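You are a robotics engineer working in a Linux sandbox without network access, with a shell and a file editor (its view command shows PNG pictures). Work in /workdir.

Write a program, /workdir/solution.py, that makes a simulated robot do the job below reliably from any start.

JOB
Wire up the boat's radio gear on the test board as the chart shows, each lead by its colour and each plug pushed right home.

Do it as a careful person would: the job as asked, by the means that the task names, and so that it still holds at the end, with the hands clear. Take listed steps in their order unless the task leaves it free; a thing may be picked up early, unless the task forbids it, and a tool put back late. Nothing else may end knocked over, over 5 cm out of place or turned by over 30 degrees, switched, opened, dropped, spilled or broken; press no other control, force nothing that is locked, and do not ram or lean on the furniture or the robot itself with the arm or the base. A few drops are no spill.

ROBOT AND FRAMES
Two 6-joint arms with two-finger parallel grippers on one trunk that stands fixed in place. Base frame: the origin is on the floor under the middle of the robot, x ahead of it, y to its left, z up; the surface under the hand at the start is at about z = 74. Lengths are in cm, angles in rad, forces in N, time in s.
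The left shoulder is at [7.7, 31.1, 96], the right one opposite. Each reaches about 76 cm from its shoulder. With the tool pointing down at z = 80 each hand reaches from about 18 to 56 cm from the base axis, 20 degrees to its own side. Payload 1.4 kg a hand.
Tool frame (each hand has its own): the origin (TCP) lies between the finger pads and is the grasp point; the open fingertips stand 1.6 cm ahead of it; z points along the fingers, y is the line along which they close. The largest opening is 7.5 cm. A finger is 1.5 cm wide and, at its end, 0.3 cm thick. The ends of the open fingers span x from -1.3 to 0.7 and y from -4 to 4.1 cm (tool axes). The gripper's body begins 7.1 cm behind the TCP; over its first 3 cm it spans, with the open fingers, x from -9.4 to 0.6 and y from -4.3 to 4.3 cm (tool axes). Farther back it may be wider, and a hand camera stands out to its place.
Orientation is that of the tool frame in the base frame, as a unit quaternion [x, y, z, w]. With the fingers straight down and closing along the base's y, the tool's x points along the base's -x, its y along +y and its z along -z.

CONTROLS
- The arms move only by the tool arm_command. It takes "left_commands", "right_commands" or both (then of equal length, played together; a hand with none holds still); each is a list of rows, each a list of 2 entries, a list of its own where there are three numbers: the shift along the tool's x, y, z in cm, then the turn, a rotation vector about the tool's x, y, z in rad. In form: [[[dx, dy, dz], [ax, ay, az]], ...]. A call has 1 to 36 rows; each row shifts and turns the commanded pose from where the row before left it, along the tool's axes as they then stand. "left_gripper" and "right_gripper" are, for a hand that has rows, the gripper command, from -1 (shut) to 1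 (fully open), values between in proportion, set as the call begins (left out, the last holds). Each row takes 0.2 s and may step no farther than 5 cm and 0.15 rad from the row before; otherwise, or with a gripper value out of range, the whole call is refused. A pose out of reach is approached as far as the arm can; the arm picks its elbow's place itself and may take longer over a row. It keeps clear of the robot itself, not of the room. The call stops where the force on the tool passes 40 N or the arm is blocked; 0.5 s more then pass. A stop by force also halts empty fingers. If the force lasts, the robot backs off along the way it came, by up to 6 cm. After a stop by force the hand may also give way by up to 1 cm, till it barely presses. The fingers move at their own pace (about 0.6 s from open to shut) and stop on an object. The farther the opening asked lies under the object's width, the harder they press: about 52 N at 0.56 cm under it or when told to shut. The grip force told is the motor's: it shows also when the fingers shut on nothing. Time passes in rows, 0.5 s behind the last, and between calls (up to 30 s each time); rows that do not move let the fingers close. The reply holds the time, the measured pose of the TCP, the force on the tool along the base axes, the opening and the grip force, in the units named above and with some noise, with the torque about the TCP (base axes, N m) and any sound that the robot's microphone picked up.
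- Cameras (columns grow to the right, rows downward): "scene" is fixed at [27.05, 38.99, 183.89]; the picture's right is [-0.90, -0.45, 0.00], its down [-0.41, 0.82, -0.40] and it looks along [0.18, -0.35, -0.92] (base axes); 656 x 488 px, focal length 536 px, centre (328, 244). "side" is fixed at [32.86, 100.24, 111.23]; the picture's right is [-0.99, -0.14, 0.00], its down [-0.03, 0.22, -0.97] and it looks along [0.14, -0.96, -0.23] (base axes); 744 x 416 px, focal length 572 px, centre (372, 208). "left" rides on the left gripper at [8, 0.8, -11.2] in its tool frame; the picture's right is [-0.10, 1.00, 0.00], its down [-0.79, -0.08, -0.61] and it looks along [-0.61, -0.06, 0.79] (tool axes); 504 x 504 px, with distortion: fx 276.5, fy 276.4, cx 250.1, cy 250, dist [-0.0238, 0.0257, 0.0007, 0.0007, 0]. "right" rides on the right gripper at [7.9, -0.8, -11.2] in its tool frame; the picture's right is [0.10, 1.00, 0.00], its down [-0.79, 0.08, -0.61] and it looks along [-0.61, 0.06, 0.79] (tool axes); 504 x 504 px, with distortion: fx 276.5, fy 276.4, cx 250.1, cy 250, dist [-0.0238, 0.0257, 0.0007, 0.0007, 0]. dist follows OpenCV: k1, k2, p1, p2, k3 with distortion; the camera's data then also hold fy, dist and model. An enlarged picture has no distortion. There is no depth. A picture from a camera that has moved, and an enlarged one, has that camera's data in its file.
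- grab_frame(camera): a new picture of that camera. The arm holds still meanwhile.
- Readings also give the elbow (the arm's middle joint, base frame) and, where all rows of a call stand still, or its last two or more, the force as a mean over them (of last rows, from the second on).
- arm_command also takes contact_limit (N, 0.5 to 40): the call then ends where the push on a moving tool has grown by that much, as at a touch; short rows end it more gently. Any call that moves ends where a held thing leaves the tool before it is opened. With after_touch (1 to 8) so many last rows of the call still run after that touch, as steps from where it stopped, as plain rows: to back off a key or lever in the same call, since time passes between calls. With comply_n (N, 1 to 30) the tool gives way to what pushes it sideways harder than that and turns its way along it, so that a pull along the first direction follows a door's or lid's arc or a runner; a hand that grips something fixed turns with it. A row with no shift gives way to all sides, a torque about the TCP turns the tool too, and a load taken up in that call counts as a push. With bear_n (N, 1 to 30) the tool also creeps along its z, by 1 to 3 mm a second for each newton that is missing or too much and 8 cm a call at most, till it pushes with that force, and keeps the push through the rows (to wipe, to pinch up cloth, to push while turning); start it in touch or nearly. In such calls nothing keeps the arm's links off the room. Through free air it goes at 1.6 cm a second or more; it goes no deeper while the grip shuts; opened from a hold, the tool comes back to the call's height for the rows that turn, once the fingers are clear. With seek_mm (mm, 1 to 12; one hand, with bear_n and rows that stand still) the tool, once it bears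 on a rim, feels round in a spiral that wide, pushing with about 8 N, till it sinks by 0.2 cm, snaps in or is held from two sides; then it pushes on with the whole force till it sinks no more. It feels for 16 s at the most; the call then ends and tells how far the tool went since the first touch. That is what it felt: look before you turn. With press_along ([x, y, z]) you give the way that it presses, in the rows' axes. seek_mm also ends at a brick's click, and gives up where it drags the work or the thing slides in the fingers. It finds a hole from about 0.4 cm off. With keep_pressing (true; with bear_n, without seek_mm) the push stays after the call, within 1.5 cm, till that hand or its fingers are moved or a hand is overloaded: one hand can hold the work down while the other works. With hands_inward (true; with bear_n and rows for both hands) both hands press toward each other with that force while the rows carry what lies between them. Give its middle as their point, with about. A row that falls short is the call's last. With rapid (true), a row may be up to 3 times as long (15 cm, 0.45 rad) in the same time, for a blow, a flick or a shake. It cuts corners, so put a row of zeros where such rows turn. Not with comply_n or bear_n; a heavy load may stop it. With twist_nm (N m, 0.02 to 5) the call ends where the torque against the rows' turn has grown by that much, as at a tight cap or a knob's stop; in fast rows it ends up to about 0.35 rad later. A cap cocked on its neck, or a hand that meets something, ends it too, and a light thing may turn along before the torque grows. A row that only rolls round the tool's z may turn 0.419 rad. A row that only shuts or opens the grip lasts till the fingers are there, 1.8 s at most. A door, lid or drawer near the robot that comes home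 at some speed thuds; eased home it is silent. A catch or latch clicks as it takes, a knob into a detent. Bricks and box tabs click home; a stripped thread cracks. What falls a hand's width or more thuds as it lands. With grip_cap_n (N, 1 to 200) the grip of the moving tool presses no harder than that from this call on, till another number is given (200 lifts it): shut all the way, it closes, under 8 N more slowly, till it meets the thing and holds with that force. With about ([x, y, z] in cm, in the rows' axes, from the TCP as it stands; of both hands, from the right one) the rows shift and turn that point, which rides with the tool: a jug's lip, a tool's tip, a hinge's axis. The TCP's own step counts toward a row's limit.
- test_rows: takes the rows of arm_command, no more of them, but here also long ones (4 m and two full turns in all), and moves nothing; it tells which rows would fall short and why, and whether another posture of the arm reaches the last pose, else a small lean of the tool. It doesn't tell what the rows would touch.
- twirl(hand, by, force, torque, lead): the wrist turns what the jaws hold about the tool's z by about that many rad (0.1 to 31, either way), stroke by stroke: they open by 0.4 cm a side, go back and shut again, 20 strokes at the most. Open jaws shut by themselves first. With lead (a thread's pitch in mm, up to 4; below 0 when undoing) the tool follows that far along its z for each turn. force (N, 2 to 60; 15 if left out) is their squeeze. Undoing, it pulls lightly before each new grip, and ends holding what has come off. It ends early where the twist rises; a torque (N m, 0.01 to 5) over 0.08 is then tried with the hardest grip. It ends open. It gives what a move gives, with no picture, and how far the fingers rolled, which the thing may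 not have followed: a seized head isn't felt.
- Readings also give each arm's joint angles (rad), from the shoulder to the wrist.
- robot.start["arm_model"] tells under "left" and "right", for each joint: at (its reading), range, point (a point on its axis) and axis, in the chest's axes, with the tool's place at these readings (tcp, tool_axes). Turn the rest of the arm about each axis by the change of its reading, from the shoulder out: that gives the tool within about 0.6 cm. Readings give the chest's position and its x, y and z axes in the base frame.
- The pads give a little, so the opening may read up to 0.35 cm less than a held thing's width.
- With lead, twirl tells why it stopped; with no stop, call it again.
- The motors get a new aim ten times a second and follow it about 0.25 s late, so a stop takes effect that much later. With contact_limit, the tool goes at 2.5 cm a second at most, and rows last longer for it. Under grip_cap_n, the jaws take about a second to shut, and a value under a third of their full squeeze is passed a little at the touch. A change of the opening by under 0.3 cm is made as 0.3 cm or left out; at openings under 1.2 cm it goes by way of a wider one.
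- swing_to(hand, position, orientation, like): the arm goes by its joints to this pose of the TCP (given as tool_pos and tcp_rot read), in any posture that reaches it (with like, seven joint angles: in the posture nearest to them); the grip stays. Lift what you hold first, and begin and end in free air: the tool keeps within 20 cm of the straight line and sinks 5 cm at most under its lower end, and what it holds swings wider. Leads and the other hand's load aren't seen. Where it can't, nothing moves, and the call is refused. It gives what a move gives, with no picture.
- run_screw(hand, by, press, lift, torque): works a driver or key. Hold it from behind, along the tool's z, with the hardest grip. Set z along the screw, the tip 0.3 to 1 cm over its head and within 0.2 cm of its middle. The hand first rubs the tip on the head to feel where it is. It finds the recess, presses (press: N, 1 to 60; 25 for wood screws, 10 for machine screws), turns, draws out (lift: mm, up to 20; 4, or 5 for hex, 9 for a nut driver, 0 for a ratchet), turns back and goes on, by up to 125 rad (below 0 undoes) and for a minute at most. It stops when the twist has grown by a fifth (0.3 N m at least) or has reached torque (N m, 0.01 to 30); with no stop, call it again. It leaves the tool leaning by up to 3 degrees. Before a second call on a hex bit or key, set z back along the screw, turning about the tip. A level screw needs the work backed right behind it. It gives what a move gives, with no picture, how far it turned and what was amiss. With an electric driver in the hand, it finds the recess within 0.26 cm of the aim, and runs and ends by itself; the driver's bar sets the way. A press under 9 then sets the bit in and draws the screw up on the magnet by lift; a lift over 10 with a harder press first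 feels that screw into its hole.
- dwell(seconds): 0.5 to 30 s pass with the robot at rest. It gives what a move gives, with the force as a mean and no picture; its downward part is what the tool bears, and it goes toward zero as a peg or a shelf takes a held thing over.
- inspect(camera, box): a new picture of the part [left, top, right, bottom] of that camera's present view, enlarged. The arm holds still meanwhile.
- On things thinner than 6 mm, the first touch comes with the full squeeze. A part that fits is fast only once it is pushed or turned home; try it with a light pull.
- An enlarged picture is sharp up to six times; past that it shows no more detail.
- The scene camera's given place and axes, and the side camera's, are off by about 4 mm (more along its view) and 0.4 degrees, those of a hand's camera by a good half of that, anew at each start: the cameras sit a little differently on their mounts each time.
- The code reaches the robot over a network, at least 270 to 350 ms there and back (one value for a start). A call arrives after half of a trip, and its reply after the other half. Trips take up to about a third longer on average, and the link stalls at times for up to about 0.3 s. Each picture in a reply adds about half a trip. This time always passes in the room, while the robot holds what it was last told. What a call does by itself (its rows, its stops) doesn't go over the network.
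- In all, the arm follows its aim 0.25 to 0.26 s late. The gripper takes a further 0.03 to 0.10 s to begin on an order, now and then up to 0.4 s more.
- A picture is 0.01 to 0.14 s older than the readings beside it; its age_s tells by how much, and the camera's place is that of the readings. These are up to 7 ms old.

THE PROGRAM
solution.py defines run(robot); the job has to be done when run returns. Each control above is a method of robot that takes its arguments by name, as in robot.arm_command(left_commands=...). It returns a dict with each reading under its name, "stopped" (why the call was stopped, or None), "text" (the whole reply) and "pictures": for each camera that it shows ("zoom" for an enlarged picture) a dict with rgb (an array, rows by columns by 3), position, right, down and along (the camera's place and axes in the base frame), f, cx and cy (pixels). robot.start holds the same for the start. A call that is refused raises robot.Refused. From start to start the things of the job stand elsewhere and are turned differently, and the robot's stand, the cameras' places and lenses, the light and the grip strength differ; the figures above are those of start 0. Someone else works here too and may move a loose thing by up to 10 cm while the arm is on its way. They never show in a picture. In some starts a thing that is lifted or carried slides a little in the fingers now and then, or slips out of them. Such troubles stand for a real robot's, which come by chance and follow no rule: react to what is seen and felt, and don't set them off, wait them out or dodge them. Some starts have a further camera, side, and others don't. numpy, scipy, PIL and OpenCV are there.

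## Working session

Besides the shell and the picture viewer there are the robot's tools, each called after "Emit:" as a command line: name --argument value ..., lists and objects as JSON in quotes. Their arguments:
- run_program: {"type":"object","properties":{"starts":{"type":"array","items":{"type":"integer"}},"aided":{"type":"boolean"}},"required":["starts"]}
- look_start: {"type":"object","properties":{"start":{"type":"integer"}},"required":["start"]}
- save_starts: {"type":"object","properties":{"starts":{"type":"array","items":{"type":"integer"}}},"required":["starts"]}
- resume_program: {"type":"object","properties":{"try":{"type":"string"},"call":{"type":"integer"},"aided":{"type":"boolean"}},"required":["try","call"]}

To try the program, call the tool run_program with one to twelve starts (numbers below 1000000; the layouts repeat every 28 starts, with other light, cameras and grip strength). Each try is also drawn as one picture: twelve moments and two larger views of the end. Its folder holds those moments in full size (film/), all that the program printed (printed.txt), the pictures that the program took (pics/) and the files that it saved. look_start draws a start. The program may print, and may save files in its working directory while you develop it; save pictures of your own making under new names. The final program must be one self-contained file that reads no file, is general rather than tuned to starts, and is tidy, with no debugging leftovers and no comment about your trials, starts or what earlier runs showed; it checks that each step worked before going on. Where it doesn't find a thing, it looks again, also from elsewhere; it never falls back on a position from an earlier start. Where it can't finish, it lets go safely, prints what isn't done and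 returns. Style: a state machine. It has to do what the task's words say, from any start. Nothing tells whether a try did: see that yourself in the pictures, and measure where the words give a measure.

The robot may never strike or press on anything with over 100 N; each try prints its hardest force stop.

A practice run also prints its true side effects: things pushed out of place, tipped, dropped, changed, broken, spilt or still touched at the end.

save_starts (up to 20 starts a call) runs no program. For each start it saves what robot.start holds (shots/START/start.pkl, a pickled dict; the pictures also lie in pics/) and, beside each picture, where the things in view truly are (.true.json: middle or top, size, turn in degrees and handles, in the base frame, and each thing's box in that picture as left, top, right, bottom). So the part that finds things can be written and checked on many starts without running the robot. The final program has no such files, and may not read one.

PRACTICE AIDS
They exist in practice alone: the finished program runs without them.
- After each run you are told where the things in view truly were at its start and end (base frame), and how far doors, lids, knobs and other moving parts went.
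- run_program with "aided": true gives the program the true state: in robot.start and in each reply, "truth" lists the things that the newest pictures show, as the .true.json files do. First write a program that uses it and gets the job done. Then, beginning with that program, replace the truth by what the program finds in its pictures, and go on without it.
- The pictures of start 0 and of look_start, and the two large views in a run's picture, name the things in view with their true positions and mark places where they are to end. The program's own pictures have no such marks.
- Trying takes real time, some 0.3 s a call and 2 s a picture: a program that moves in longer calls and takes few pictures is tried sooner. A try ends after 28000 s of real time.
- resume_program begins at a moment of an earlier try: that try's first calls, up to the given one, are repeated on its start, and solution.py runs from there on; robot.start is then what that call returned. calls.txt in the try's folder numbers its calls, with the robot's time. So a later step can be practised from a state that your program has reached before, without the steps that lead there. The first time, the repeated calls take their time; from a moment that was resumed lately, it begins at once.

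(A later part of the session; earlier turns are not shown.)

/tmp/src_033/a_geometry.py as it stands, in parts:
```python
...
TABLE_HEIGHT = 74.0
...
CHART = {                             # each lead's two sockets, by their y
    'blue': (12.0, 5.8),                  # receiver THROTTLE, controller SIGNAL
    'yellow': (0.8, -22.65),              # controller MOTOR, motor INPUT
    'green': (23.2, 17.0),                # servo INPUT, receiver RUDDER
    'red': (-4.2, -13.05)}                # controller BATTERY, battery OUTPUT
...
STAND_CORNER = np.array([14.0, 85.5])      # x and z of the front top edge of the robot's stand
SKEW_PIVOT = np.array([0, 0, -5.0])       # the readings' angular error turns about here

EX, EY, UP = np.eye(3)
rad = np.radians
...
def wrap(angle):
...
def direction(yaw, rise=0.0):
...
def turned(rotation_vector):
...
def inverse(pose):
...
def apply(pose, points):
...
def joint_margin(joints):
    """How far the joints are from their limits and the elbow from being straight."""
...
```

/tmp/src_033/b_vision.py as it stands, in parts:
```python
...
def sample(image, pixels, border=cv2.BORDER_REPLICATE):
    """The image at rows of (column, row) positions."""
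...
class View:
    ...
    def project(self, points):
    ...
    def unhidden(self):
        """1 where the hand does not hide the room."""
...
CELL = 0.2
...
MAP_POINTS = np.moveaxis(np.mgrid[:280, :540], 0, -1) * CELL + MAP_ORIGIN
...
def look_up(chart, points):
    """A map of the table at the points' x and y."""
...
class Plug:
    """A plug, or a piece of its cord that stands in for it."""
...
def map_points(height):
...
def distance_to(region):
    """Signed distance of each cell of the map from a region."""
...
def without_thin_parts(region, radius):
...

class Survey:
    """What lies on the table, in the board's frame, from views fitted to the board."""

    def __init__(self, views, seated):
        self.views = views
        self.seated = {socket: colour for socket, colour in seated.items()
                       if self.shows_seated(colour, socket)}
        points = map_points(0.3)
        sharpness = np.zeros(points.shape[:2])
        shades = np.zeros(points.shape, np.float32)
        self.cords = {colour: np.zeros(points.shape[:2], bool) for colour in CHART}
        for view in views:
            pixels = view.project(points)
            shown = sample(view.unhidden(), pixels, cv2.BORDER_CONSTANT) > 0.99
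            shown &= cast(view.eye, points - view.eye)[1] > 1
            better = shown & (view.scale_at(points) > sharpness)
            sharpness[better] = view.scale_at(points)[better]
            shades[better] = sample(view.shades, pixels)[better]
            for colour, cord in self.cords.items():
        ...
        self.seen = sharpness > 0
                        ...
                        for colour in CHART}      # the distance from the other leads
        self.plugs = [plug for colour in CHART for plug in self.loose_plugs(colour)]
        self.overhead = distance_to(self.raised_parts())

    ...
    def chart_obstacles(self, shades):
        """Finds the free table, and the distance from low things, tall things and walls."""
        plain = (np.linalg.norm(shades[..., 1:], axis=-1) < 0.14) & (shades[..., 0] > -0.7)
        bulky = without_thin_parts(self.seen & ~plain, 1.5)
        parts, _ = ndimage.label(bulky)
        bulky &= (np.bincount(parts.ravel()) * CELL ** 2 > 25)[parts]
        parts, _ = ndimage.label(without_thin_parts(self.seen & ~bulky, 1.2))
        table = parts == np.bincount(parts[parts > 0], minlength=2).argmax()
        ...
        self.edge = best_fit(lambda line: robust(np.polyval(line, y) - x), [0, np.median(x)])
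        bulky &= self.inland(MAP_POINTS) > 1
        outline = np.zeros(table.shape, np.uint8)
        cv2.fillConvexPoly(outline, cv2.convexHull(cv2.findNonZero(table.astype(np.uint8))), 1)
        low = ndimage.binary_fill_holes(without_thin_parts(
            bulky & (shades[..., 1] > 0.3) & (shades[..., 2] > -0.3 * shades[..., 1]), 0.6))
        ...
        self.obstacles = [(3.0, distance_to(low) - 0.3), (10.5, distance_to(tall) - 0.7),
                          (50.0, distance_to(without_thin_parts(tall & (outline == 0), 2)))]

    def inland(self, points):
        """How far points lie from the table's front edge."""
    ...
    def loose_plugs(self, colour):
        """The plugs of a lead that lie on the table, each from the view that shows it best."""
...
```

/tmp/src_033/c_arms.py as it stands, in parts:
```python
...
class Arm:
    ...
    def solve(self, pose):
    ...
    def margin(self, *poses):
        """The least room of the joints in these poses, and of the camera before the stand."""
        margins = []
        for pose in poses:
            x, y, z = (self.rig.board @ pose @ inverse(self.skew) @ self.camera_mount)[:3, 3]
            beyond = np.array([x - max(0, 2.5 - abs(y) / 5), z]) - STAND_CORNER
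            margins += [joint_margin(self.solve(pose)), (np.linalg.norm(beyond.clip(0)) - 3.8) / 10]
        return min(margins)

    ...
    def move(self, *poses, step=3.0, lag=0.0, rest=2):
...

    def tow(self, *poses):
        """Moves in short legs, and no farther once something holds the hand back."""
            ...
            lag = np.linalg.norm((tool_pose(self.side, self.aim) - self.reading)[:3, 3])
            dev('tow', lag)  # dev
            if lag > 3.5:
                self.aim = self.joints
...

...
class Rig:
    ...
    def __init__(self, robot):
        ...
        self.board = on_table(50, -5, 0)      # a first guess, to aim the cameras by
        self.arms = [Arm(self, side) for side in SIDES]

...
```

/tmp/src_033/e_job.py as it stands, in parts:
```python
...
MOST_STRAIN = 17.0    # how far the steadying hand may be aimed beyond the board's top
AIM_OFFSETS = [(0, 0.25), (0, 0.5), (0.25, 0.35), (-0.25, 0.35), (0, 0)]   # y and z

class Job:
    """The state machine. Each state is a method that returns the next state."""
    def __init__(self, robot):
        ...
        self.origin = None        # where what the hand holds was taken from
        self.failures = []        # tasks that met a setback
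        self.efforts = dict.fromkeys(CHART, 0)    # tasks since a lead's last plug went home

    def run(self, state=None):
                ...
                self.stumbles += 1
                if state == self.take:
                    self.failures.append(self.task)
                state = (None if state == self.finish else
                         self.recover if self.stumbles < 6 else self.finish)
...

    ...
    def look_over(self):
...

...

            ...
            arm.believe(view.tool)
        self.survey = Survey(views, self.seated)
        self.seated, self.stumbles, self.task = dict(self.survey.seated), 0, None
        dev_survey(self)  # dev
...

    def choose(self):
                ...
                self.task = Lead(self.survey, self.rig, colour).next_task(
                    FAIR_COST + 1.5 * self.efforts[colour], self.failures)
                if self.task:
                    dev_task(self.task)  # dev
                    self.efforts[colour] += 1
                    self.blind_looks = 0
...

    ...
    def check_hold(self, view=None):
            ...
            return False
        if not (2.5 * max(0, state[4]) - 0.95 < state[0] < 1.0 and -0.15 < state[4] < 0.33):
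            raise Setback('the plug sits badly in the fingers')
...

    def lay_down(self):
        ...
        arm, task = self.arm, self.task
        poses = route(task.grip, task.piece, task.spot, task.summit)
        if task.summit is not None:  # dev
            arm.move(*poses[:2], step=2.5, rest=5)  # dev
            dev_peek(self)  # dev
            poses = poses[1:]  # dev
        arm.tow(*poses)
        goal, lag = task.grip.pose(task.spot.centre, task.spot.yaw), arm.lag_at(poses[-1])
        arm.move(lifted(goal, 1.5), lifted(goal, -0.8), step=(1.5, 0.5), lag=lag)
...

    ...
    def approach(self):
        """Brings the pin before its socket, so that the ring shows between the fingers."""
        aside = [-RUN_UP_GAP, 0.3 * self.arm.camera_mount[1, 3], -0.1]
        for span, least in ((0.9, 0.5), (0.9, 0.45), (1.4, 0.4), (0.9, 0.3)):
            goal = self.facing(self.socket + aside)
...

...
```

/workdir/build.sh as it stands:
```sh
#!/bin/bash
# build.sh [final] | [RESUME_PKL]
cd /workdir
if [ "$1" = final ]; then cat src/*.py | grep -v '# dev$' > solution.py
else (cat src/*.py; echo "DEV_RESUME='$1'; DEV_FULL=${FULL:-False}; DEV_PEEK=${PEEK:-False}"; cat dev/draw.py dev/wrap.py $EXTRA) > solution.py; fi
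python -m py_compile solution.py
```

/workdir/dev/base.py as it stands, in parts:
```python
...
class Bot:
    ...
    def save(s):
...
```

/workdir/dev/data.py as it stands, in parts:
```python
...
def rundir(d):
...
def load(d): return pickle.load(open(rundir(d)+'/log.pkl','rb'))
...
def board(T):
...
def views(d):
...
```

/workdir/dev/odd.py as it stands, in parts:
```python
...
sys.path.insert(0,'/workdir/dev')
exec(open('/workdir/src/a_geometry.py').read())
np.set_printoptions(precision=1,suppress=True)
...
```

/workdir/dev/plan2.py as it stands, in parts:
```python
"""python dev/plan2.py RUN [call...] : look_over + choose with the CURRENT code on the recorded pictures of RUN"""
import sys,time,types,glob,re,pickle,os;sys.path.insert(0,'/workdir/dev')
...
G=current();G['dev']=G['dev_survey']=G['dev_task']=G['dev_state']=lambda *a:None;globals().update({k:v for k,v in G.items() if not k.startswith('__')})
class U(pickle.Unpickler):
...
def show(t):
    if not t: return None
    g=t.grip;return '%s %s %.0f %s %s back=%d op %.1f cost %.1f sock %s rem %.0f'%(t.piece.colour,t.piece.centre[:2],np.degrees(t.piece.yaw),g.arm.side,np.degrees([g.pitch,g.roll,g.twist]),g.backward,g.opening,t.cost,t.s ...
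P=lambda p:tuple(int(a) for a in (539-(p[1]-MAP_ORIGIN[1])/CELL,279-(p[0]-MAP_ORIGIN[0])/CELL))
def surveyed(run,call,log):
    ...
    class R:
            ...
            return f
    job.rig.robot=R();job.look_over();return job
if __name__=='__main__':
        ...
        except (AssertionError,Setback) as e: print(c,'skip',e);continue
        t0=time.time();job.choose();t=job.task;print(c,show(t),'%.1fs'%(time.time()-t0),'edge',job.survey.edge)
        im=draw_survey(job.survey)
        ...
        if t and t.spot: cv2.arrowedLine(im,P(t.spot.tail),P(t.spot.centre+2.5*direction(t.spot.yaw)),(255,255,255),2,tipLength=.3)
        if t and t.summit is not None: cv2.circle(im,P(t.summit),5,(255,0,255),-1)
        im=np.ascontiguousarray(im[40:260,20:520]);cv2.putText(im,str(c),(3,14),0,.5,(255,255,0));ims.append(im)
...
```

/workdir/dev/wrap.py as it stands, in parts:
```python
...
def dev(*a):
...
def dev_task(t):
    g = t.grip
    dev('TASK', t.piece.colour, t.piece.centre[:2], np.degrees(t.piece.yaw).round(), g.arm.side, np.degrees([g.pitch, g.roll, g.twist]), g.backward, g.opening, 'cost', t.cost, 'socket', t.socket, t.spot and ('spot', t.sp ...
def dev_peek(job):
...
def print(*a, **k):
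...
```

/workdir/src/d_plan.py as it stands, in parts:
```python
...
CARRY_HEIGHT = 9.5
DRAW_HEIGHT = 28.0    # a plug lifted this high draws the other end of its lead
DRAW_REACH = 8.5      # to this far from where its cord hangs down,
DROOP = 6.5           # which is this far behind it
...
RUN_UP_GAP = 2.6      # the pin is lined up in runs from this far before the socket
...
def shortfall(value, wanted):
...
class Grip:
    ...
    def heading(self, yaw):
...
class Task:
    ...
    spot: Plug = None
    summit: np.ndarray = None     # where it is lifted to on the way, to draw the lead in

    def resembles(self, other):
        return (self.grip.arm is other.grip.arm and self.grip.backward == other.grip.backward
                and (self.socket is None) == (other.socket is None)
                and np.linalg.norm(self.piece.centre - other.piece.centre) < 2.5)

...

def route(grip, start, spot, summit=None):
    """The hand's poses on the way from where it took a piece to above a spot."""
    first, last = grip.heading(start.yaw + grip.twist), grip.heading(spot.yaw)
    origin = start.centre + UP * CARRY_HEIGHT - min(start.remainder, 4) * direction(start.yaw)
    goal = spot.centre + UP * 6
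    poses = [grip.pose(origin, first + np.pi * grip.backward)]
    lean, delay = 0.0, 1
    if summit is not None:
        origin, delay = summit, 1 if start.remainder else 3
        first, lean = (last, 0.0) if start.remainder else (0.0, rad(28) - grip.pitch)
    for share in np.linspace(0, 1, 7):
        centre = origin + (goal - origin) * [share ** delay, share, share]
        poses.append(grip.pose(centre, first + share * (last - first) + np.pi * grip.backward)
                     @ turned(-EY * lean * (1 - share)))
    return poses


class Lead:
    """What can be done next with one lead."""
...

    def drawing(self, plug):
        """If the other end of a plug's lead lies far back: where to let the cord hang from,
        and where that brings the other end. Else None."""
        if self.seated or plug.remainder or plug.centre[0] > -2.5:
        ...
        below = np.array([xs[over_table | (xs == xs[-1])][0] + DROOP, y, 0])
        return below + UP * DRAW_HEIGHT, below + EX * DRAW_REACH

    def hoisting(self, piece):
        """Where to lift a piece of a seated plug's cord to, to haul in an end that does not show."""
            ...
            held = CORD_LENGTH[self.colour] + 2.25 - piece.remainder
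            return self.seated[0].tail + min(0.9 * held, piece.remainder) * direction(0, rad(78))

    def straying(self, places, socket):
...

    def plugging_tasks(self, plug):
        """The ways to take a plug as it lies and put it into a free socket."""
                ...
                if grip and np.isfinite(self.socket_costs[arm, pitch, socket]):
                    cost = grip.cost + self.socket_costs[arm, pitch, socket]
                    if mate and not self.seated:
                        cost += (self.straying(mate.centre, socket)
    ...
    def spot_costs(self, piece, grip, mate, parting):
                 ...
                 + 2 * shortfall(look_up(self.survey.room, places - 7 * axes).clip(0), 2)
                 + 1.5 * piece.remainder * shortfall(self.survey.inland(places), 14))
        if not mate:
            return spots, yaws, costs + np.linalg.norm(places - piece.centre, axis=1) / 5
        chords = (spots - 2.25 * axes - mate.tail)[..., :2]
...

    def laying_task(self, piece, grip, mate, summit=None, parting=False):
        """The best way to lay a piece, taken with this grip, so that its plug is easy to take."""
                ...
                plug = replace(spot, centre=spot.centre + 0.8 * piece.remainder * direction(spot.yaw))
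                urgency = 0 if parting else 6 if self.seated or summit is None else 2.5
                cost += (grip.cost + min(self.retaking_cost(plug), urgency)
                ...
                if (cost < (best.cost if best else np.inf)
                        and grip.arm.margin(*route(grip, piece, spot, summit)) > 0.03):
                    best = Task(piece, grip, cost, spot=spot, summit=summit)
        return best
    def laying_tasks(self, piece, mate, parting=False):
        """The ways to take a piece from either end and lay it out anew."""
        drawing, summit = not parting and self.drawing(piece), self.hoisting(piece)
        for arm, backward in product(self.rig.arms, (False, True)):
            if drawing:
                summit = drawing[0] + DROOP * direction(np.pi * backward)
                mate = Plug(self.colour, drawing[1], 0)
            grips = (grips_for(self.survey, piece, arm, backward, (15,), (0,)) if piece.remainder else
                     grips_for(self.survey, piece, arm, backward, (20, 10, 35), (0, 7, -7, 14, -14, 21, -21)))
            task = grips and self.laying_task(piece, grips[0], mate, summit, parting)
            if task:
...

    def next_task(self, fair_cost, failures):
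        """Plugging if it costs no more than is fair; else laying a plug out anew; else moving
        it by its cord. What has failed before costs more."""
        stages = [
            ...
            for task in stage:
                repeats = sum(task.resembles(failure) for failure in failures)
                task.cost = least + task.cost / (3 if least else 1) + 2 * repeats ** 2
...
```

View /workdir/v/m.png

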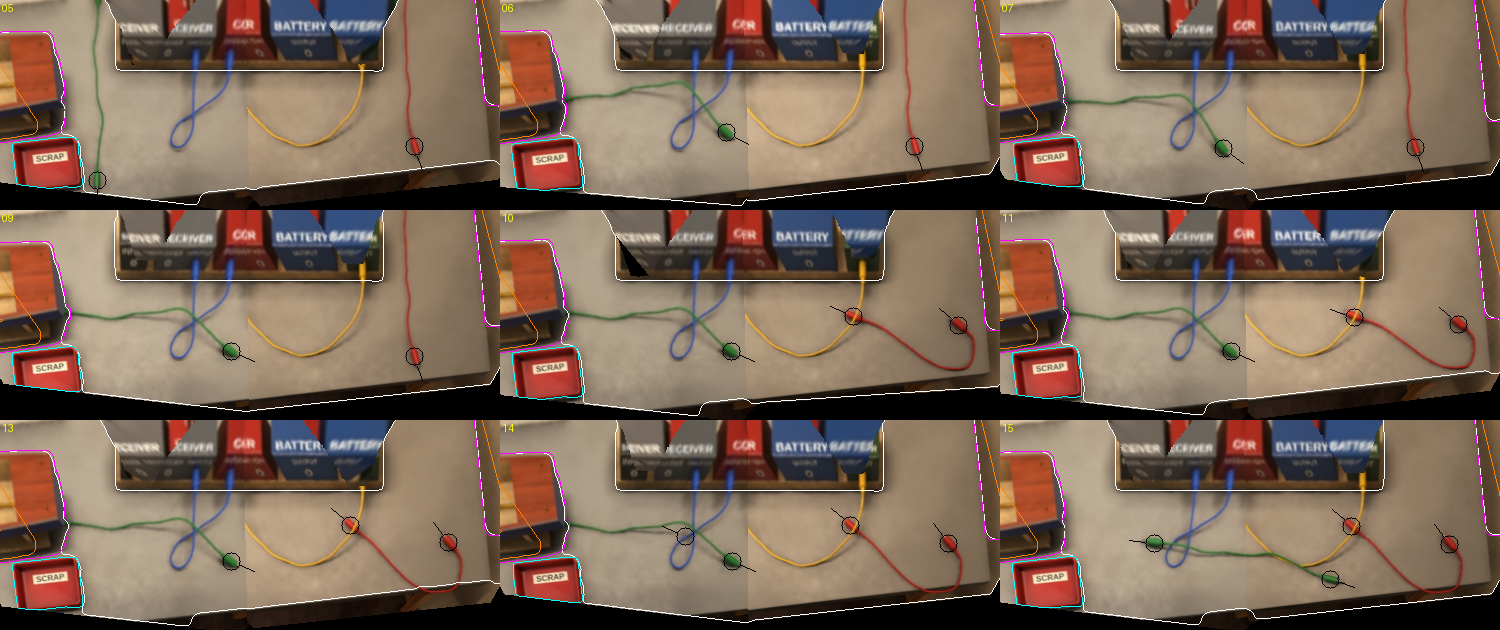

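```bash
cd /workdir && for s in 13 15; do awk '$1<=90' runs/033_start$s/dev.txt | grep -E ' (TASK|laid|board|STOPPED) ' | cut -c1-150; done; python - <<'EOF'
import sys;sys.path.insert(0,'dev')
from data import *
for run,calls in (('033_start13',(20,21,22,50,51)),('033_start15',(18,19,20,47,48)),('033_start10',(298,299,308,493,494))):
    log=load(run)
    for i in calls:
        r=log[i][2]
        if 'right_tool_pos' in r: print(run[-2:],i,r['right_tool_pos'],r['right_contact_force'],'elbow',r['right_elbow'],np.round(r['right_joint angles'],2).tolist())
    del log
EOF
```

```text
5 board [54.05  4.34] -4.25 skews [-0.17 -0.21 -0.13  0.47 -1.85 -1.84] [-0.26  0.16 -0.11  0.17 -2.44  2.32]
5 TASK yellow [-15.6 -18.2] -90.00 right [20.  0.  0.] True 3.20 cost 4.26 socket None ('spot', array([-17.2, -40. ]), -120) None None
22 STOPPED arm_command stopped in row 4 (right hand): the force on the tool passed its limit at 40 N (the readings are from after the stop); the comma
23 TASK yellow [-16.17 -37.51] -119.00 right [20.  0.  0.] True 3.20 cost 0 socket None ('spot', array([-16.19, -18.29]), -88) None None
29 laid [ 1.11  0.58 -0.08] 1.10 [-0.2, -0.4, 1.8]
36 board [54.16  4.3 ] -4.18 skews [-0.18  0.04  0.27  0.08 -2.87 -1.36] [-0.17  0.02  0.33 -0.71 -2.73  1.65]
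36 TASK yellow [-14.8 -18.2] -132.00 right [20.  0.  0.] True 3.20 cost 1.89 socket None ('spot', array([-18.6, -41.4]), -96) None None
51 STOPPED arm_command stopped in row 1 (right hand): the force on the tool passed its limit at 47 N (the readings are from after the stop); the comma
52 TASK yellow [-19.87 -36.12] -96.00 right [20.  0.  0.] True 3.20 cost 0 socket None ('spot', array([-15.52, -18.02]), -127) None None
58 laid [1.76 0.6  0.2 ] 1.10 [0.4, 0.0, 1.5]
65 board [54.2   4.29] -4.41 skews [-0.16  0.08  0.55  0.13 -3.28 -1.18] [-0.13 -0.01  0.64 -0.9  -3.02  1.68]
65 TASK yellow [-13.6 -18.4] -150.00 right [20.  0.  0.] True 3.20 cost 3.14 socket None ('spot', array([-17.2, -40. ]), -120) None None
82 STOPPED arm_command stopped in row 5 (right hand): the force on the tool passed its limit at 40 N (the readings are from after the stop); the comma
83 TASK yellow [-16.96 -37.89] -120.00 right [20.  0.  0.] True 3.20 cost 0 socket None ('spot', array([-14.37, -18.06]), -149) None None
90 laid [1.17 0.53 0.11] 1.10 [1.3, 0.1, 1.2]
5 board [49.16  2.28] -6.20 skews [ 0.09  0.08 -0.03 -0.19  0.25  1.19] [-0.17 -0.05 -0.17 -0.1  -0.57  1.07]
5 TASK yellow [-18.2 -25.6] -84.00 right [20.  0.  0.] True 3.20 cost 2.68 socket None ('spot', array([-15.8, -41.4]), -96) None None
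20 STOPPED arm_command stopped in row 3 (right hand): the force on the tool passed its limit at 54 N (the readings are from after the stop); the comma
21 TASK yellow [-16.4  -34.46] -92.00 right [20.  0.  0.] True 3.20 cost 0 socket None ('spot', array([-18.69, -25.49]), -86) None None
25 laid [ 0.45 -0.27 -0.42] 1.10 [-1.1, -1.2, 11.6]
32 board [49.28  2.43] -5.53 skews [ 0.06  0.13  0.2   0.62 -0.2   0.44] [-0.05 -0.12  0.5  -0.75 -1.74  0.22]
32 TASK yellow [-17.8 -26.2] -96.00 right [20.  0.  0.] True 3.20 cost 4.33 socket None ('spot', array([-14.4, -40. ]), -96) None None
48 STOPPED arm_command stopped in row 3 (right hand): the force on the tool passed its limit at 43 N (the readings are from after the stop); the comma
49 TASK yellow [-16.96 -34.51] -97.00 right [20.  0.  0.] True 3.20 cost 0 socket None ('spot', array([-18.62, -25.73]), -96) None None
53 laid [ 0.01 -0.07 -0.46] 1.10 [-1.3, -2.0, 12.5]
60 board [49.54  2.51] -5.53 skews [ 0.07  0.26  0.46  0.54 -0.81  0.39] [-0.02 -0.21  1.04 -1.05 -2.69  0.14]
60 TASK yellow [-17.8 -26.6] -108.00 right [20.  0.  0.] True 3.20 cost 3.45 socket None ('spot', array([-15.8, -41.4]), -108) None None
75 STOPPED arm_command stopped in row 3 (right hand): the force on the tool passed its limit at 50 N (the readings are from after the stop); the comma
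76 TASK yellow [-16.57 -35.22] -110.00 right [20.  0.  0.] True 3.20 cost 0 socket None ('spot', array([-18.67, -25.98]), -107) None None
80 laid [ 0.11 -0.25 -0.55] 1.10 [-1.3, -2.0, 13.2]
87 board [49.69  2.55] -5.59 skews [ 0.08  0.32  0.68  0.61 -1.28  0.55] [ 0.01 -0.25  1.36 -1.31 -3.12  0.08]
87 TASK blue [-13.8  12.2] 102.00 right [42.  0.  0.] False 3.20 cost 1.21 socket 5.80 None None None
13 20 [33.89, -32.86, 81.89] [1.9, 6.0, 3.2] elbow [13.2, -30.89, 121.9] [-0.12, 0.2, 0.0, 2.27, 0.56, 1.3, -1.15]
13 21 [34.08, -32.87, 82.26] [3.8, 18.7, 8.5] elbow [12.79, -30.9, 121.89] [-0.14, 0.18, 0.0, 2.27, 0.56, 1.28, -1.15]
13 22 [35.1, -32.55, 80.76] [1.3, -0.1, -0.7] elbow [13.91, -31.1, 121.7] [-0.14, 0.23, 0.0, 2.3, 0.45, 1.25, -1.14]
13 50 [32.57, -31.83, 83.07] [-1.8, 24.1, 12.6] elbow [11.89, -30.7, 122.1] [-0.11, 0.15, 0.0, 2.27, 0.7, 1.25, -1.46]
13 51 [31.52, -31.15, 83.72] [0.1, 0.2, 0.3] elbow [11.5, -30.7, 122.2] [-0.12, 0.13, 0.0, 2.26, 0.78, 1.2, -1.54]
15 18 [29.45, -28.23, 84.48] [-0.6, 0.4, 0.7] elbow [6.3, -29.99, 122.29] [0.03, -0.06, 0.0, 2.44, 0.67, 1.25, -1.42]
15 19 [29.08, -31.58, 83.51] [-1.4, 7.2, 3.9] elbow [7.51, -30.2, 122.41] [-0.12, -0.02, 0.0, 2.44, 0.69, 1.24, -1.56]
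15 20 [28.94, -30.89, 84.41] [0.8, 2.0, 1.1] elbow [7.69, -30.29, 122.4] [-0.16, -0.01, 0.0, 2.39, 0.78, 1.16, -1.6]
15 47 [29.55, -31.78, 83.2] [-3.4, 1.9, -0.2] elbow [8.32, -30.21, 122.4] [-0.11, 0.01, 0.0, 2.42, 0.66, 1.27, -1.46]
15 48 [28.95, -31.07, 84.14] [0.8, 1.2, 0.1] elbow [9.2, -30.4, 122.4] [-0.14, 0.05, 0.0, 2.34, 0.8, 1.19, -1.49]
10 298 [32.95, -45.35, 92.81] [0.7, 1.8, 1.3] elbow [6.2, -30.09, 122.31] [-0.7, -0.07, 0.0, 2.15, 0.74, 0.99, -1.18]
10 299 [34.96, -46.02, 91.77] [-1.3, 1.3, -1.9] elbow [6.3, -30.3, 122.38] [-0.7, -0.06, 0.0, 2.23, 0.54, 0.94, -1.22]
10 308 [32.08, -45.38, 93.22] [0.6, -1.0, -0.5] elbow [7.79, -31.39, 122.4] [-0.65, 0.01, 0.0, 2.0, 0.93, 1.12, -1.21]
10 494 [31.99, -44.13, 79.34] [0.0, 0.0, -1.0] elbow [13.09, -35.78, 121.39] [-0.68, 0.27, 0.0, 2.37, 0.33, 1.0, -1.31]
```

```bash
cd /workdir && cat > /tmp/t3.py <<'EOF'
import sys,pickle,numpy as np,cv2;sys.path.insert(0,'/workdir/dev')
from PIL import Image
import glob
ims=[]
for run,k in (('033_start13',(0,1)),('033_start15',(0,1)),('033_start10',(10,11))):
    for i in k: ims.append(np.array(Image.open(f'/workdir/runs/{run}/map{i:02d}.png'))[30:280,300:540])
Image.fromarray(np.hstack(ims)).save('/workdir/v/t.png')
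EOF
python /tmp/t3.py
```

```text
(no output)
```

View /workdir/v/t.png

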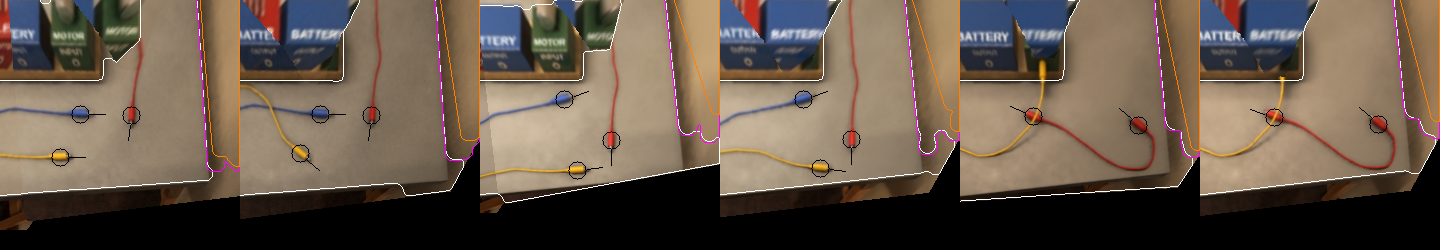

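```bash
cd /workdir && for a in "7 248" "13 201" "15 275" "15 294"; do set -- $a; echo "-- $a"; awk -v n=$2 '$1>=n-16 && $1<=n+9' runs/033_start$1/dev.txt | grep -E ' (TASK|hover|above|shut|down|plugs) ' | cut -c1-130; done
```

```text
-- 7 248
237 plugs g(-11.0,25.2,60|1.29) r(-14.6,-26.2,168|1.29) seated [5.8, 12.0, 0.8, -22.65, 23.2]
237 TASK green [-15.02  18.  ] 66.00 left [15.  0.  0.] True 3.20 cost 7.64 socket None ('spot', array([-11.82,  25.1 ]), 48) None
243 above [-0.51 -0.28 -0.11]
244 above [-0.16 -0.38  0.12]
245 above [ 0.19 -0.16  0.02]
246 down [ 0.13 -0.   -0.19] [-1.5, -1.1, 10.0]
247 shut [-0.61  0.99 -0.2 ] 0.00
255 plugs g(-11.4,24.2,30|1.28) r(-14.6,-26.2,168|1.28) seated [5.8, 12.0, 0.8, -22.65, 23.2]
255 TASK green [-11.4  24.2] 30.00 left [35.  0.  0.] False 2.40 cost 1.93 socket 17.00 None None None
-- 13 201
190 plugs y(-11.0,7.8,168|1.30) y(-18.4,-2.6,156|1.27) g(-21.0,30.4,-180|1.28) r(-7.0,-32.4,174|1.26) seated [12.0, 5.8]
190 TASK yellow [-18.4  -2.6] 156.00 right [ 35.   0. -12.] False 3.20 cost 2.85 socket -22.65 None None None
195 hover 0.86 [-2.46  0.5  -0.13] [-2.19  3.31]
196 above [ 0.18 -0.14 -0.47]
197 above [-0.22 -0.3  -0.36]
198 above [-0.04 -0.07  0.04]
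199 down [0.44 0.56 0.54] [-0.2, -0.3, -0.2]
200 shut [0.43 0.72 0.77] 0.00
208 plugs y(-18.6,-1.2,150|1.30) y(-11.0,7.8,168|1.28) g(-20.2,30.6,174|1.29) r(-6.8,-32.6,-180|1.25) seated [12.0, 5.8]
208 TASK yellow [-18.6  -1.2] 150.00 right [ 35.   0. -12.] False 3.20 cost 4.79 socket -22.65 None None None
-- 15 275
264 plugs g(-21.4,33.0,-180|1.25) r(-12.2,-32.2,-180|1.22) seated [5.8, 12.0, 0.8, -22.65]
264 TASK green [-21.4  33. ] -180.00 left [20.  7.  0.] True 2.40 cost 5.18 socket None ('spot', array([-14.4,   3.4]), -108) [-23
269 hover 0.82 [-1.03  0.18 -0.38] [ 2.7  -1.87]
270 above [-0.03 -0.11  0.36]
271 above [0.01 0.18 0.65]
272 above [-0.1  -0.05  0.31]
273 down [-0.02 -0.    1.97] [-0.8, 0.3, 2.4]
274 shut [ 0.06 -0.02  1.97] 0.00
282 plugs g(-21.4,33.0,-180|1.26) r(-12.0,-32.4,-180|1.25) seated [5.8, 12.0, 0.8, -22.65]
282 TASK green [-21.4  33. ] -180.00 left [20.  7.  0.] True 2.40 cost 8.71 socket None ('spot', array([-14.4,   3.4]), -108) [-23
-- 15 294
282 plugs g(-21.4,33.0,-180|1.26) r(-12.0,-32.4,-180|1.25) seated [5.8, 12.0, 0.8, -22.65]
282 TASK green [-21.4  33. ] -180.00 left [20.  7.  0.] True 2.40 cost 8.71 socket None ('spot', array([-14.4,   3.4]), -108) [-23
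287 hover 0.82 [-1.05  0.34 -0.35] [ 2.86 -1.9 ]
288 above [ 0.02 -0.15  0.53]
289 above [-0.01  0.06  0.56]
290 above [-0.01  0.02  0.43]
291 above [-0.22 -0.02  0.48]
292 down [-0.13 -0.01  2.2 ] [0.0, 0.1, 1.1]
293 shut [-0.    0.04  2.24] 0.00
301 plugs g(-21.2,33.0,-180|1.27) r(-12.2,-32.2,-180|1.23) seated [5.8, 12.0, 0.8, -22.65]
301 TASK green [-16.95  33.  ] 178.00 left [15.  0.  0.] True 2.40 cost 10.82 socket None ('spot', array([-15.44,  26.62]), 96) No
```

```bash
cd /workdir
python - <<'EOF'
import re
def sub(p,a,b,n=1):
    s=open(p).read();assert s.count(a)>=1,(p,a);open(p,'w').write(s.replace(a,b))
A,B,C,D,E=['src/'+f for f in('a_geometry.py','b_vision.py','c_arms.py','d_plan.py','e_job.py')]
# wall
sub(A,"SKEW_PIVOT =","""HAND_EXTREMES = np.array([[8, 0, -11.2, 2.5], [-4.4, 0, -16.6, 5], [-9.4, 4.3, -8, 0.5],
                          [-9.4, -4.3, -8, 0.5]])     # camera, wrist, body: centre and radius
SKEW_PIVOT =""")
sub(B,"""class Survey:
    \"\"\"What lies on the table, in the board's frame, from views fitted to the board.\"\"\"

    def __init__(self, views, seated):
        self.views = views
""","""def find_wall(view, board):
    \"\"\"The y, in the base frame, at which the table ends on the right.\"\"\"
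    ys = board[1, 3] - np.arange(36, 62, CELL)
    points = np.stack(np.broadcast_arrays(np.arange(32, 60.0)[:, None], ys, TABLE_HEIGHT), -1)
    pixels = view.project(apply(inverse(board), points))
    shown = sample(view.unhidden(), pixels, cv2.BORDER_CONSTANT) > 0.99
    shades = ndimage.uniform_filter1d(sample(view.shades, pixels) * [0.5, 1, 1], 3, axis=1)
    steps = np.ma.array(shades[:, 4:] - shades[:, :-4],
                        mask=np.dstack([~(shown[:, 4:] & shown[:, :-4])] * 3))
    sizes = np.linalg.norm(np.ma.median(steps, 0).filled(0), axis=1) * (steps.count(0)[:, 0] > 7)
    dev('wall', ys[2 + sizes.argmax()], sizes.max(), np.sort(sizes[abs(np.arange(len(sizes)) - sizes.argmax()) > 6])[-1])  # dev
    return ys[2 + sizes.argmax()] if sizes.max() > 0.05 else ys[-1]


class Survey:
    \"\"\"What lies on the table, in the board's frame, from views fitted to the board.\"\"\"

    def __init__(self, views, seated, board, wall):
        self.views = views
        self.from_wall = apply(board, map_points(0))[..., 1] - wall
""")
sub(B,"""        plain = (np.linalg.norm(shades[..., 1:], axis=-1) < 0.14) & (shades[..., 0] > -0.7)
""","""        plain = ((np.linalg.norm(shades[..., 1:], axis=-1) < 0.14) & (shades[..., 0] > -0.7)
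                 & (self.from_wall > 0))
""")
sub(B,"""without_thin_parts(self.seen & ~bulky, 1.2))""","""without_thin_parts(self.seen & ~bulky & (self.from_wall > 0), 1.2))""")
sub(B,"""        outline = np.zeros(table.shape, np.uint8)
        cv2.fillConvexPoly(outline, cv2.convexHull(cv2.findNonZero(table.astype(np.uint8))), 1)
""","")
sub(B,"""        bulky &= self.inland(MAP_POINTS) > 1
""","""        bulky &= (self.inland(MAP_POINTS) > 1) & (self.from_wall > 0)
""")
sub(B,"""                          (50.0, distance_to(without_thin_parts(tall & (outline == 0), 2)))]""","""                          (50.0, self.from_wall)]""")
sub(C,'''        """The least room of the joints in these poses, and of the camera before the stand."""
        margins = []
        for pose in poses:
            x, y, z = (self.rig.board @ pose @ inverse(self.skew) @ self.camera_mount)[:3, 3]
            beyond = np.array([x - max(0, 2.5 - abs(y) / 5), z]) - STAND_CORNER
            margins += [joint_margin(self.solve(pose)), (np.linalg.norm(beyond.clip(0)) - 3.8) / 10]
''','''        """The least room in these poses: of the joints, of the camera before the stand, and
        of the hand beside the wall."""
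        margins = []
        for pose in poses:
            x, y, z = (self.rig.board @ pose @ inverse(self.skew) @ self.camera_mount)[:3, 3]
            beyond = np.array([x - max(0, 2.5 - abs(y) / 5), z]) - STAND_CORNER
            sides = apply(self.rig.board @ pose, HAND_EXTREMES[:, :3])[:, 1] - HAND_EXTREMES[:, 3]
            margins += [joint_margin(self.solve(pose)), (np.linalg.norm(beyond.clip(0)) - 3.8) / 10,
                        (sides.min() - self.rig.wall - 0.7) / 10]
''')
sub(C,"""        self.arms = [Arm""","""        self.walls = []                       # each look's estimate of the right-hand wall's y
        self.wall = -np.inf
        self.arms = [Arm""")
sub(E,"""        self.survey = Survey(views, self.seated)
""","""        rig.walls.append(find_wall(views[1], rig.board))
        rig.wall = np.median(rig.walls)
        self.survey = Survey(views, self.seated, rig.board, rig.wall)
""")
# propping
sub(B,"""        self.plugs = [plug for colour in CHART for plug in self.loose_plugs(colour)]
""","""        self.loops = {colour: distance_to(np.any([self.cords[other] & (other != colour)
                                                  for other in {colour, *self.seated.values()}], 0))
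                      for colour in CHART}        # and from those of them that hang in sockets
        self.plugs = [plug for colour in CHART for plug in self.loose_plugs(colour)]
""")
sub(D,'''    def plugging_tasks(self, plug):''','''    def propping(self, places, axes):
        """How much plugs that lie so would be tipped by their cord riding over a raised loop."""
        return np.max([(4.5 - behind / 4) * shortfall(look_up(
            self.survey.loops[self.colour], places - behind * axes).clip(0), 1.5)
            for behind in np.arange(2, 12, 0.8)], 0)

    def plugging_tasks(self, plug):''')
sub(D,"""                    cost = grip.cost + self.socket_costs[arm, pitch, socket]
""","""                    cost = (grip.cost + self.socket_costs[arm, pitch, socket]
                            + self.propping(plug.centre, direction(plug.yaw)) / 2)
""")
sub(D,"""                 + 1.5 * piece.remainder * shortfall(self.survey.inland(places), 14))
""","""                 + 1.5 * piece.remainder * shortfall(self.survey.inland(places), 14)
                 + self.propping(places, axes))
""")
sub(E,"-0.15 < state[4] < 0.33","-0.22 < state[4] < 0.33")
sub(E,"""        aside = [-RUN_UP_GAP, 0.3 * self.arm.camera_mount[1, 3], -0.1]
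""","""        rise = (self.task.grip.pose(np.zeros(3), 0) @ self.hold)[2, 0]
        aside = [-RUN_UP_GAP, 0.3 * self.arm.camera_mount[1, 3], 3 * min(0, rise) - 0.1]
""")
# history
sub(D,"""        return (self.grip.arm is other.grip.arm and self.grip.backward == other.grip.backward
""","""        return (self.grip.arm is other.grip.arm and self.grip.backward == other.grip.backward
                and self.piece.colour == other.piece.colour
""")
sub(D,"def next_task(self, fair_cost, failures):","def next_task(self, fair_cost, tried):")
sub(D,"What has failed before costs more.","What has been tried before costs more.")
sub(D,"task.resembles(failure) for failure in failures","task.resembles(other) for other in tried")
sub(E,"        self.failures = []        # tasks that met a setback\n","        self.tried = []           # all tasks so far\n")
sub(E,"""                if state == self.take:
                    self.failures.append(self.task)
""","")
sub(E,"self.failures)\n                if self.task:\n                    dev_task(self.task)  # dev\n","self.tried)\n                if self.task:\n                    dev_task(self.task)  # dev\n                    self.tried.append(self.task)\n")
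# peel
sub(D,"""    summit: np.ndarray = None     # where it is lifted to on the way, to draw the lead in
""","""    summits: tuple = ()           # where it is lifted to on the way, to draw the lead in
""")
sub(D,'''def route(grip, start, spot, summit=None):
    """The hand's poses on the way from where it took a piece to above a spot."""
    first, last = grip.heading(start.yaw + grip.twist), grip.heading(spot.yaw)
    origin = start.centre + UP * CARRY_HEIGHT - min(start.remainder, 4) * direction(start.yaw)
    goal = spot.centre + UP * 6
    poses = [grip.pose(origin, first + np.pi * grip.backward)]
    lean, delay = 0.0, 1
    if summit is not None:
        origin, delay = summit, 1 if start.remainder else 3
        first, lean = (last, 0.0) if start.remainder else (0.0, rad(28) - grip.pitch)
    for share in np.linspace(0, 1, 7):
        centre = origin + (goal - origin) * [share ** delay, share, share]
        poses.append(grip.pose(centre, first + share * (last - first) + np.pi * grip.backward)
                     @ turned(-EY * lean * (1 - share)))
    return poses
''','''def route(grip, start, spot, summits=()):
    """The hand's poses on the way from where it took a piece to above a spot."""
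    def pose(centre, heading, pitch):
        return grip.pose(centre, heading + np.pi * grip.backward) @ turned(EY * (grip.pitch - pitch))

    first, last = grip.heading(start.yaw + grip.twist), grip.heading(spot.yaw)
    origin = start.centre + UP * CARRY_HEIGHT - min(start.remainder, 4) * direction(start.yaw)
    goal, pitch, delay = spot.centre + UP * 6, grip.pitch, 1
    if len(summits) > 1:
        origin[1] = summits[0][1]
    poses = [pose(origin, first, pitch)] + [pose(point, 0, rad(42)) for point in summits[:-1]]
    if summits:
        origin = summits[-1]
        first, pitch, delay = (last, pitch, 1) if start.remainder else (0.0, rad(28), 3)
    return poses + [pose(origin + (goal - origin) * [share ** delay, share, share],
                         first + share * (last - first), pitch + share * (grip.pitch - pitch))
                    for share in np.linspace(0, 1, 7)]
''')
sub(D,'''    def drawing(self, plug):
        """If the other end of a plug's lead lies far back: where to let the cord hang from,
        and where that brings the other end. Else None."""''','''    def drawing(self, plug, backward=False):
        """If the other end of a plug's lead lies far back: where to lift the plug to, and where
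        that brings the other end. Else None. A cord that runs past the board is first lifted
        beside it, which peels it out if the board stands on it."""''')
sub(D,"""        return below + UP * DRAW_HEIGHT, below + EX * DRAW_REACH
""","""        summits = (below + UP * DRAW_HEIGHT + DROOP * direction(np.pi * backward),)
        if backward and (not mate or mate.centre[0] > 8):
            summits = (np.array([-3, y, DRAW_HEIGHT - 2]),) + summits
        return summits, below + EX * DRAW_REACH
""")
sub(D,"""            return self.seated[0].tail + min(0.9 * held, piece.remainder) * direction(0, rad(78))
""","""            return (self.seated[0].tail + min(0.9 * held, piece.remainder) * direction(0, rad(78)),)
        return ()
""")
sub(D,"def laying_task(self, piece, grip, mate, summit=None, parting=False):","def laying_task(self, piece, grip, mate, summits=(), parting=False):")
sub(D,"6 if self.seated or summit is None else 2.5","6 if self.seated or not summits else 2.5")
sub(D,"route(grip, piece, spot, summit))","route(grip, piece, spot, summits))")
sub(D,"spot=spot, summit=summit)","spot=spot, summits=summits)")
sub(D,"""        drawing, summit = not parting and self.drawing(piece), self.hoisting(piece)
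        for arm, backward in product(self.rig.arms, (False, True)):
            if drawing:
                summit = drawing[0] + DROOP * direction(np.pi * backward)
                mate = Plug(self.colour, drawing[1], 0)
""","""        for backward, arm in product((False, True), self.rig.arms):
            drawing, summits = not parting and self.drawing(piece, backward), self.hoisting(piece)
            if drawing:
                summits, mate = drawing[0], Plug(self.colour, drawing[1], 0)
""")
sub(D,"mate, summit, parting)","mate, summits, parting)")
sub(E,"""        poses = route(task.grip, task.piece, task.spot, task.summit)
        if task.summit is not None:  # dev
            arm.move(*poses[:2], step=2.5, rest=5)  # dev
            dev_peek(self)  # dev
            poses = poses[1:]  # dev
        arm.tow(*poses)
""","""        poses = route(task.grip, task.piece, task.spot, task.summits)
        peeling = 2 * (len(task.summits) > 1)
        arm.tow(poses[:peeling], MOST_PEELING_LAG)
        arm.tow(poses[peeling:], MOST_TOWING_LAG)
""")
sub(E,"AIM_OFFSETS =","MOST_TOWING_LAG = 3.5     # a hand that trails its aim by more than this is held back by the lead\nMOST_PEELING_LAG = 7.0\nAIM_OFFSETS =")
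sub(C,"def tow(self, *poses):","def tow(self, poses, most_lag):")
sub(C,"if lag > 3.5:","if lag > most_lag:")
sub(C,"dev('tow', lag)  # dev","dev('tow', lag, self.pose[:3, 3].round(0), self.rig.reply[self.side + '_contact_force'])  # dev")
sub('dev/wrap.py',"t.summit,","t.summits and np.round(t.summits).tolist(),")
sub('dev/plan2.py',"np.degrees(t.spot.yaw),t.summit)","np.degrees(t.spot.yaw),np.round(t.summits).tolist())")
sub('dev/plan2.py',"if t and t.summit is not None: cv2.circle(im,P(t.summit),5,(255,0,255),-1)","for q in (t.summits if t else ()): cv2.circle(im,P(q),5,(255,0,255),-1)")
sub('dev/plan2.py',"    job.rig.robot=R();","    job.rig.walls=[];job.rig.wall=-np.inf;job.tried=[];job.rig.robot=R();")
sub('dev/plan2.py',"'edge',job.survey.edge)","'wall %.1f'%job.rig.wall)")
EOF
cat > /tmp/t4.py <<'EOF'
import sys;sys.path.insert(0,'/workdir/dev')
from plan2 import *
def d(*a):
    if a[0]=='wall': print('  (%.1f %.2f %.2f)'%a[1:],end='')
G['dev']=d
for run in sorted(glob.glob('/workdir/runs/033*'))+sorted(glob.glob('/workdir/runs/029*')):
    run=run.split('/')[-1];log=load(run);calls=sorted(int(re.findall(r'(\d+).pkl',f)[0]) for f in glob.glob(rundir(run)+'/state*.pkl'));print(run,end='')
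    for c in calls[:9:2]:
        try: job=surveyed(run,c,log)
        except (AssertionError,Setback) as e: pass
    print(' board y %.1f'%job.rig.board[1,3]);del log
EOF
time python /tmp/t4.py
```

```text
033_start10  (-52.5 0.19 0.07)  (-52.3 0.20 0.07)  (-52.5 0.21 0.06)  (-52.1 0.21 0.06)  (-52.1 0.22 0.07) board y -5.7
033_start11  (-52.5 0.19 0.06)  (-52.6 0.21 0.07)  (-52.5 0.22 0.07)  (-52.2 0.24 0.08)  (-52.2 0.23 0.07) board y -6.0
033_start12  (-52.1 0.16 0.06)  (-51.8 0.20 0.07)  (-51.8 0.19 0.06)  (-51.4 0.20 0.07)  (-51.8 0.18 0.06) board y -7.0
033_start13  (-42.3 0.33 0.13)  (-41.9 0.25 0.06)  (-42.0 0.24 0.06)  (-41.8 0.22 0.06)  (-41.8 0.24 0.06) board y 4.4
033_start15  (-42.5 0.32 0.13)  (-42.1 0.25 0.06)  (-41.9 0.24 0.06)  (-41.9 0.25 0.06)  (-42.0 0.25 0.06) board y 2.6
033_start16  (-47.7 0.25 0.07)  (-47.5 0.21 0.06)  (-47.6 0.21 0.06)  (-48.2 0.18 0.05)  (-47.8 0.29 0.08) board y -3.2
033_start7  (-52.6 0.23 0.07)  (-52.0 0.22 0.07)  (-52.1 0.23 0.07)  (-52.0 0.23 0.07)  (-52.1 0.24 0.08) board y -7.9
033_start9  (-52.4 0.23 0.07)  (-52.1 0.24 0.08)  (-52.3 0.25 0.07)  (-51.9 0.23 0.07)  (-52.1 0.25 0.08) board y -5.7
029_start2  (-64.8 0.18 0.10)  (-62.4 0.23 0.07)  (-62.4 0.27 0.07)  (-62.0 0.26 0.06)  (-62.1 0.28 0.07) board y -16.1
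029_start3  (-47.4 0.28 0.07)  (-47.4 0.28 0.07)  (-47.4 0.28 0.07)  (-47.2 0.27 0.07)  (-47.2 0.28 0.07) board y -3.4
029_start4  (-58.0 0.17 0.06)  (-57.5 0.22 0.07)  (-58.2 0.21 0.06)  (-57.1 0.22 0.07)  (-57.8 0.24 0.07) board y -10.0
029_start6  (-62.5 0.21 0.05)  (-62.6 0.28 0.06)  (-62.5 0.29 0.07)  (-62.7 0.28 0.07)  (-62.4 0.29 0.07) board y -15.0
real	0m58.435s
user	0m55.724s
sys	0m3.350s
```

```bash
cd /workdir && sed -i 's|(sides.min() - self.rig.wall - 0.7) / 10|(sides.min() - self.rig.wall + 0.5) / 10|' src/c_arms.py && python dev/plan2.py 033_start16 159 279 2>&1 | cut -c1-220;python dev/plan2.py 033_start15 0 2>&1 | cut -c1-220; python dev/plan2.py 033_start10 162 261 2>&1 | cut -c1-220; cat > /tmp/peel.py <<'EOF'
def _choose(self):
    self.rounds += 1
    if self.rounds > 2: return None
    self.task = Lead(self.survey, self.rig, ('green', 'red')[self.rounds - 1]).next_task(4, [])
    if not self.task: return self.choose
    dev_task(self.task)
    return self.take
Job.choose = _choose
EOF
EXTRA=/tmp/peel.py ./build.sh
```

```text
159 green [-10.2  26. ] -174 left [20.  0.  0.] back=1 op 3.2 cost 5.0 sock None rem 0 spot [-10.2  21.6] 72 summit [[-3.0, 31.0, 26.0], [-23.0, 31.0, 28.0]] 0.8s wall -47.7
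279 red [ -8.  -26.6] 168 right [20.  0.  0.] back=1 op 3.2 cost 6.0 sock None rem 0 spot [ -6.  -37.2] 156 summit [[-3.0, -33.0, 26.0], [-21.0, -33.0, 28.0]] 0.9s wall -47.8
0 yellow [-18.2 -25.6] -84 right [20.  0. 12.] back=0 op 3.2 cost 3.1 sock None rem 0 spot [ -6.  -38.6] -84 summit [] 0.6s wall -42.5
162 green [-22.2  30.4] -180 left [10.  7.  0.] back=1 op 3.2 cost 5.2 sock None rem 0 spot [-14.4  21.6] 60 summit [[-3.0, 31.0, 26.0], [-24.0, 31.0, 28.0]] 0.8s wall -52.3
261 red [-15.4 -33. ] -162 right [10.  0.  0.] back=1 op 3.2 cost 4.7 sock None rem 0 spot [-14.4 -24.6] -60 summit [[-3.0, -32.0, 26.0], [-22.0, -32.0, 28.0]] 0.8s wall -52.1
```

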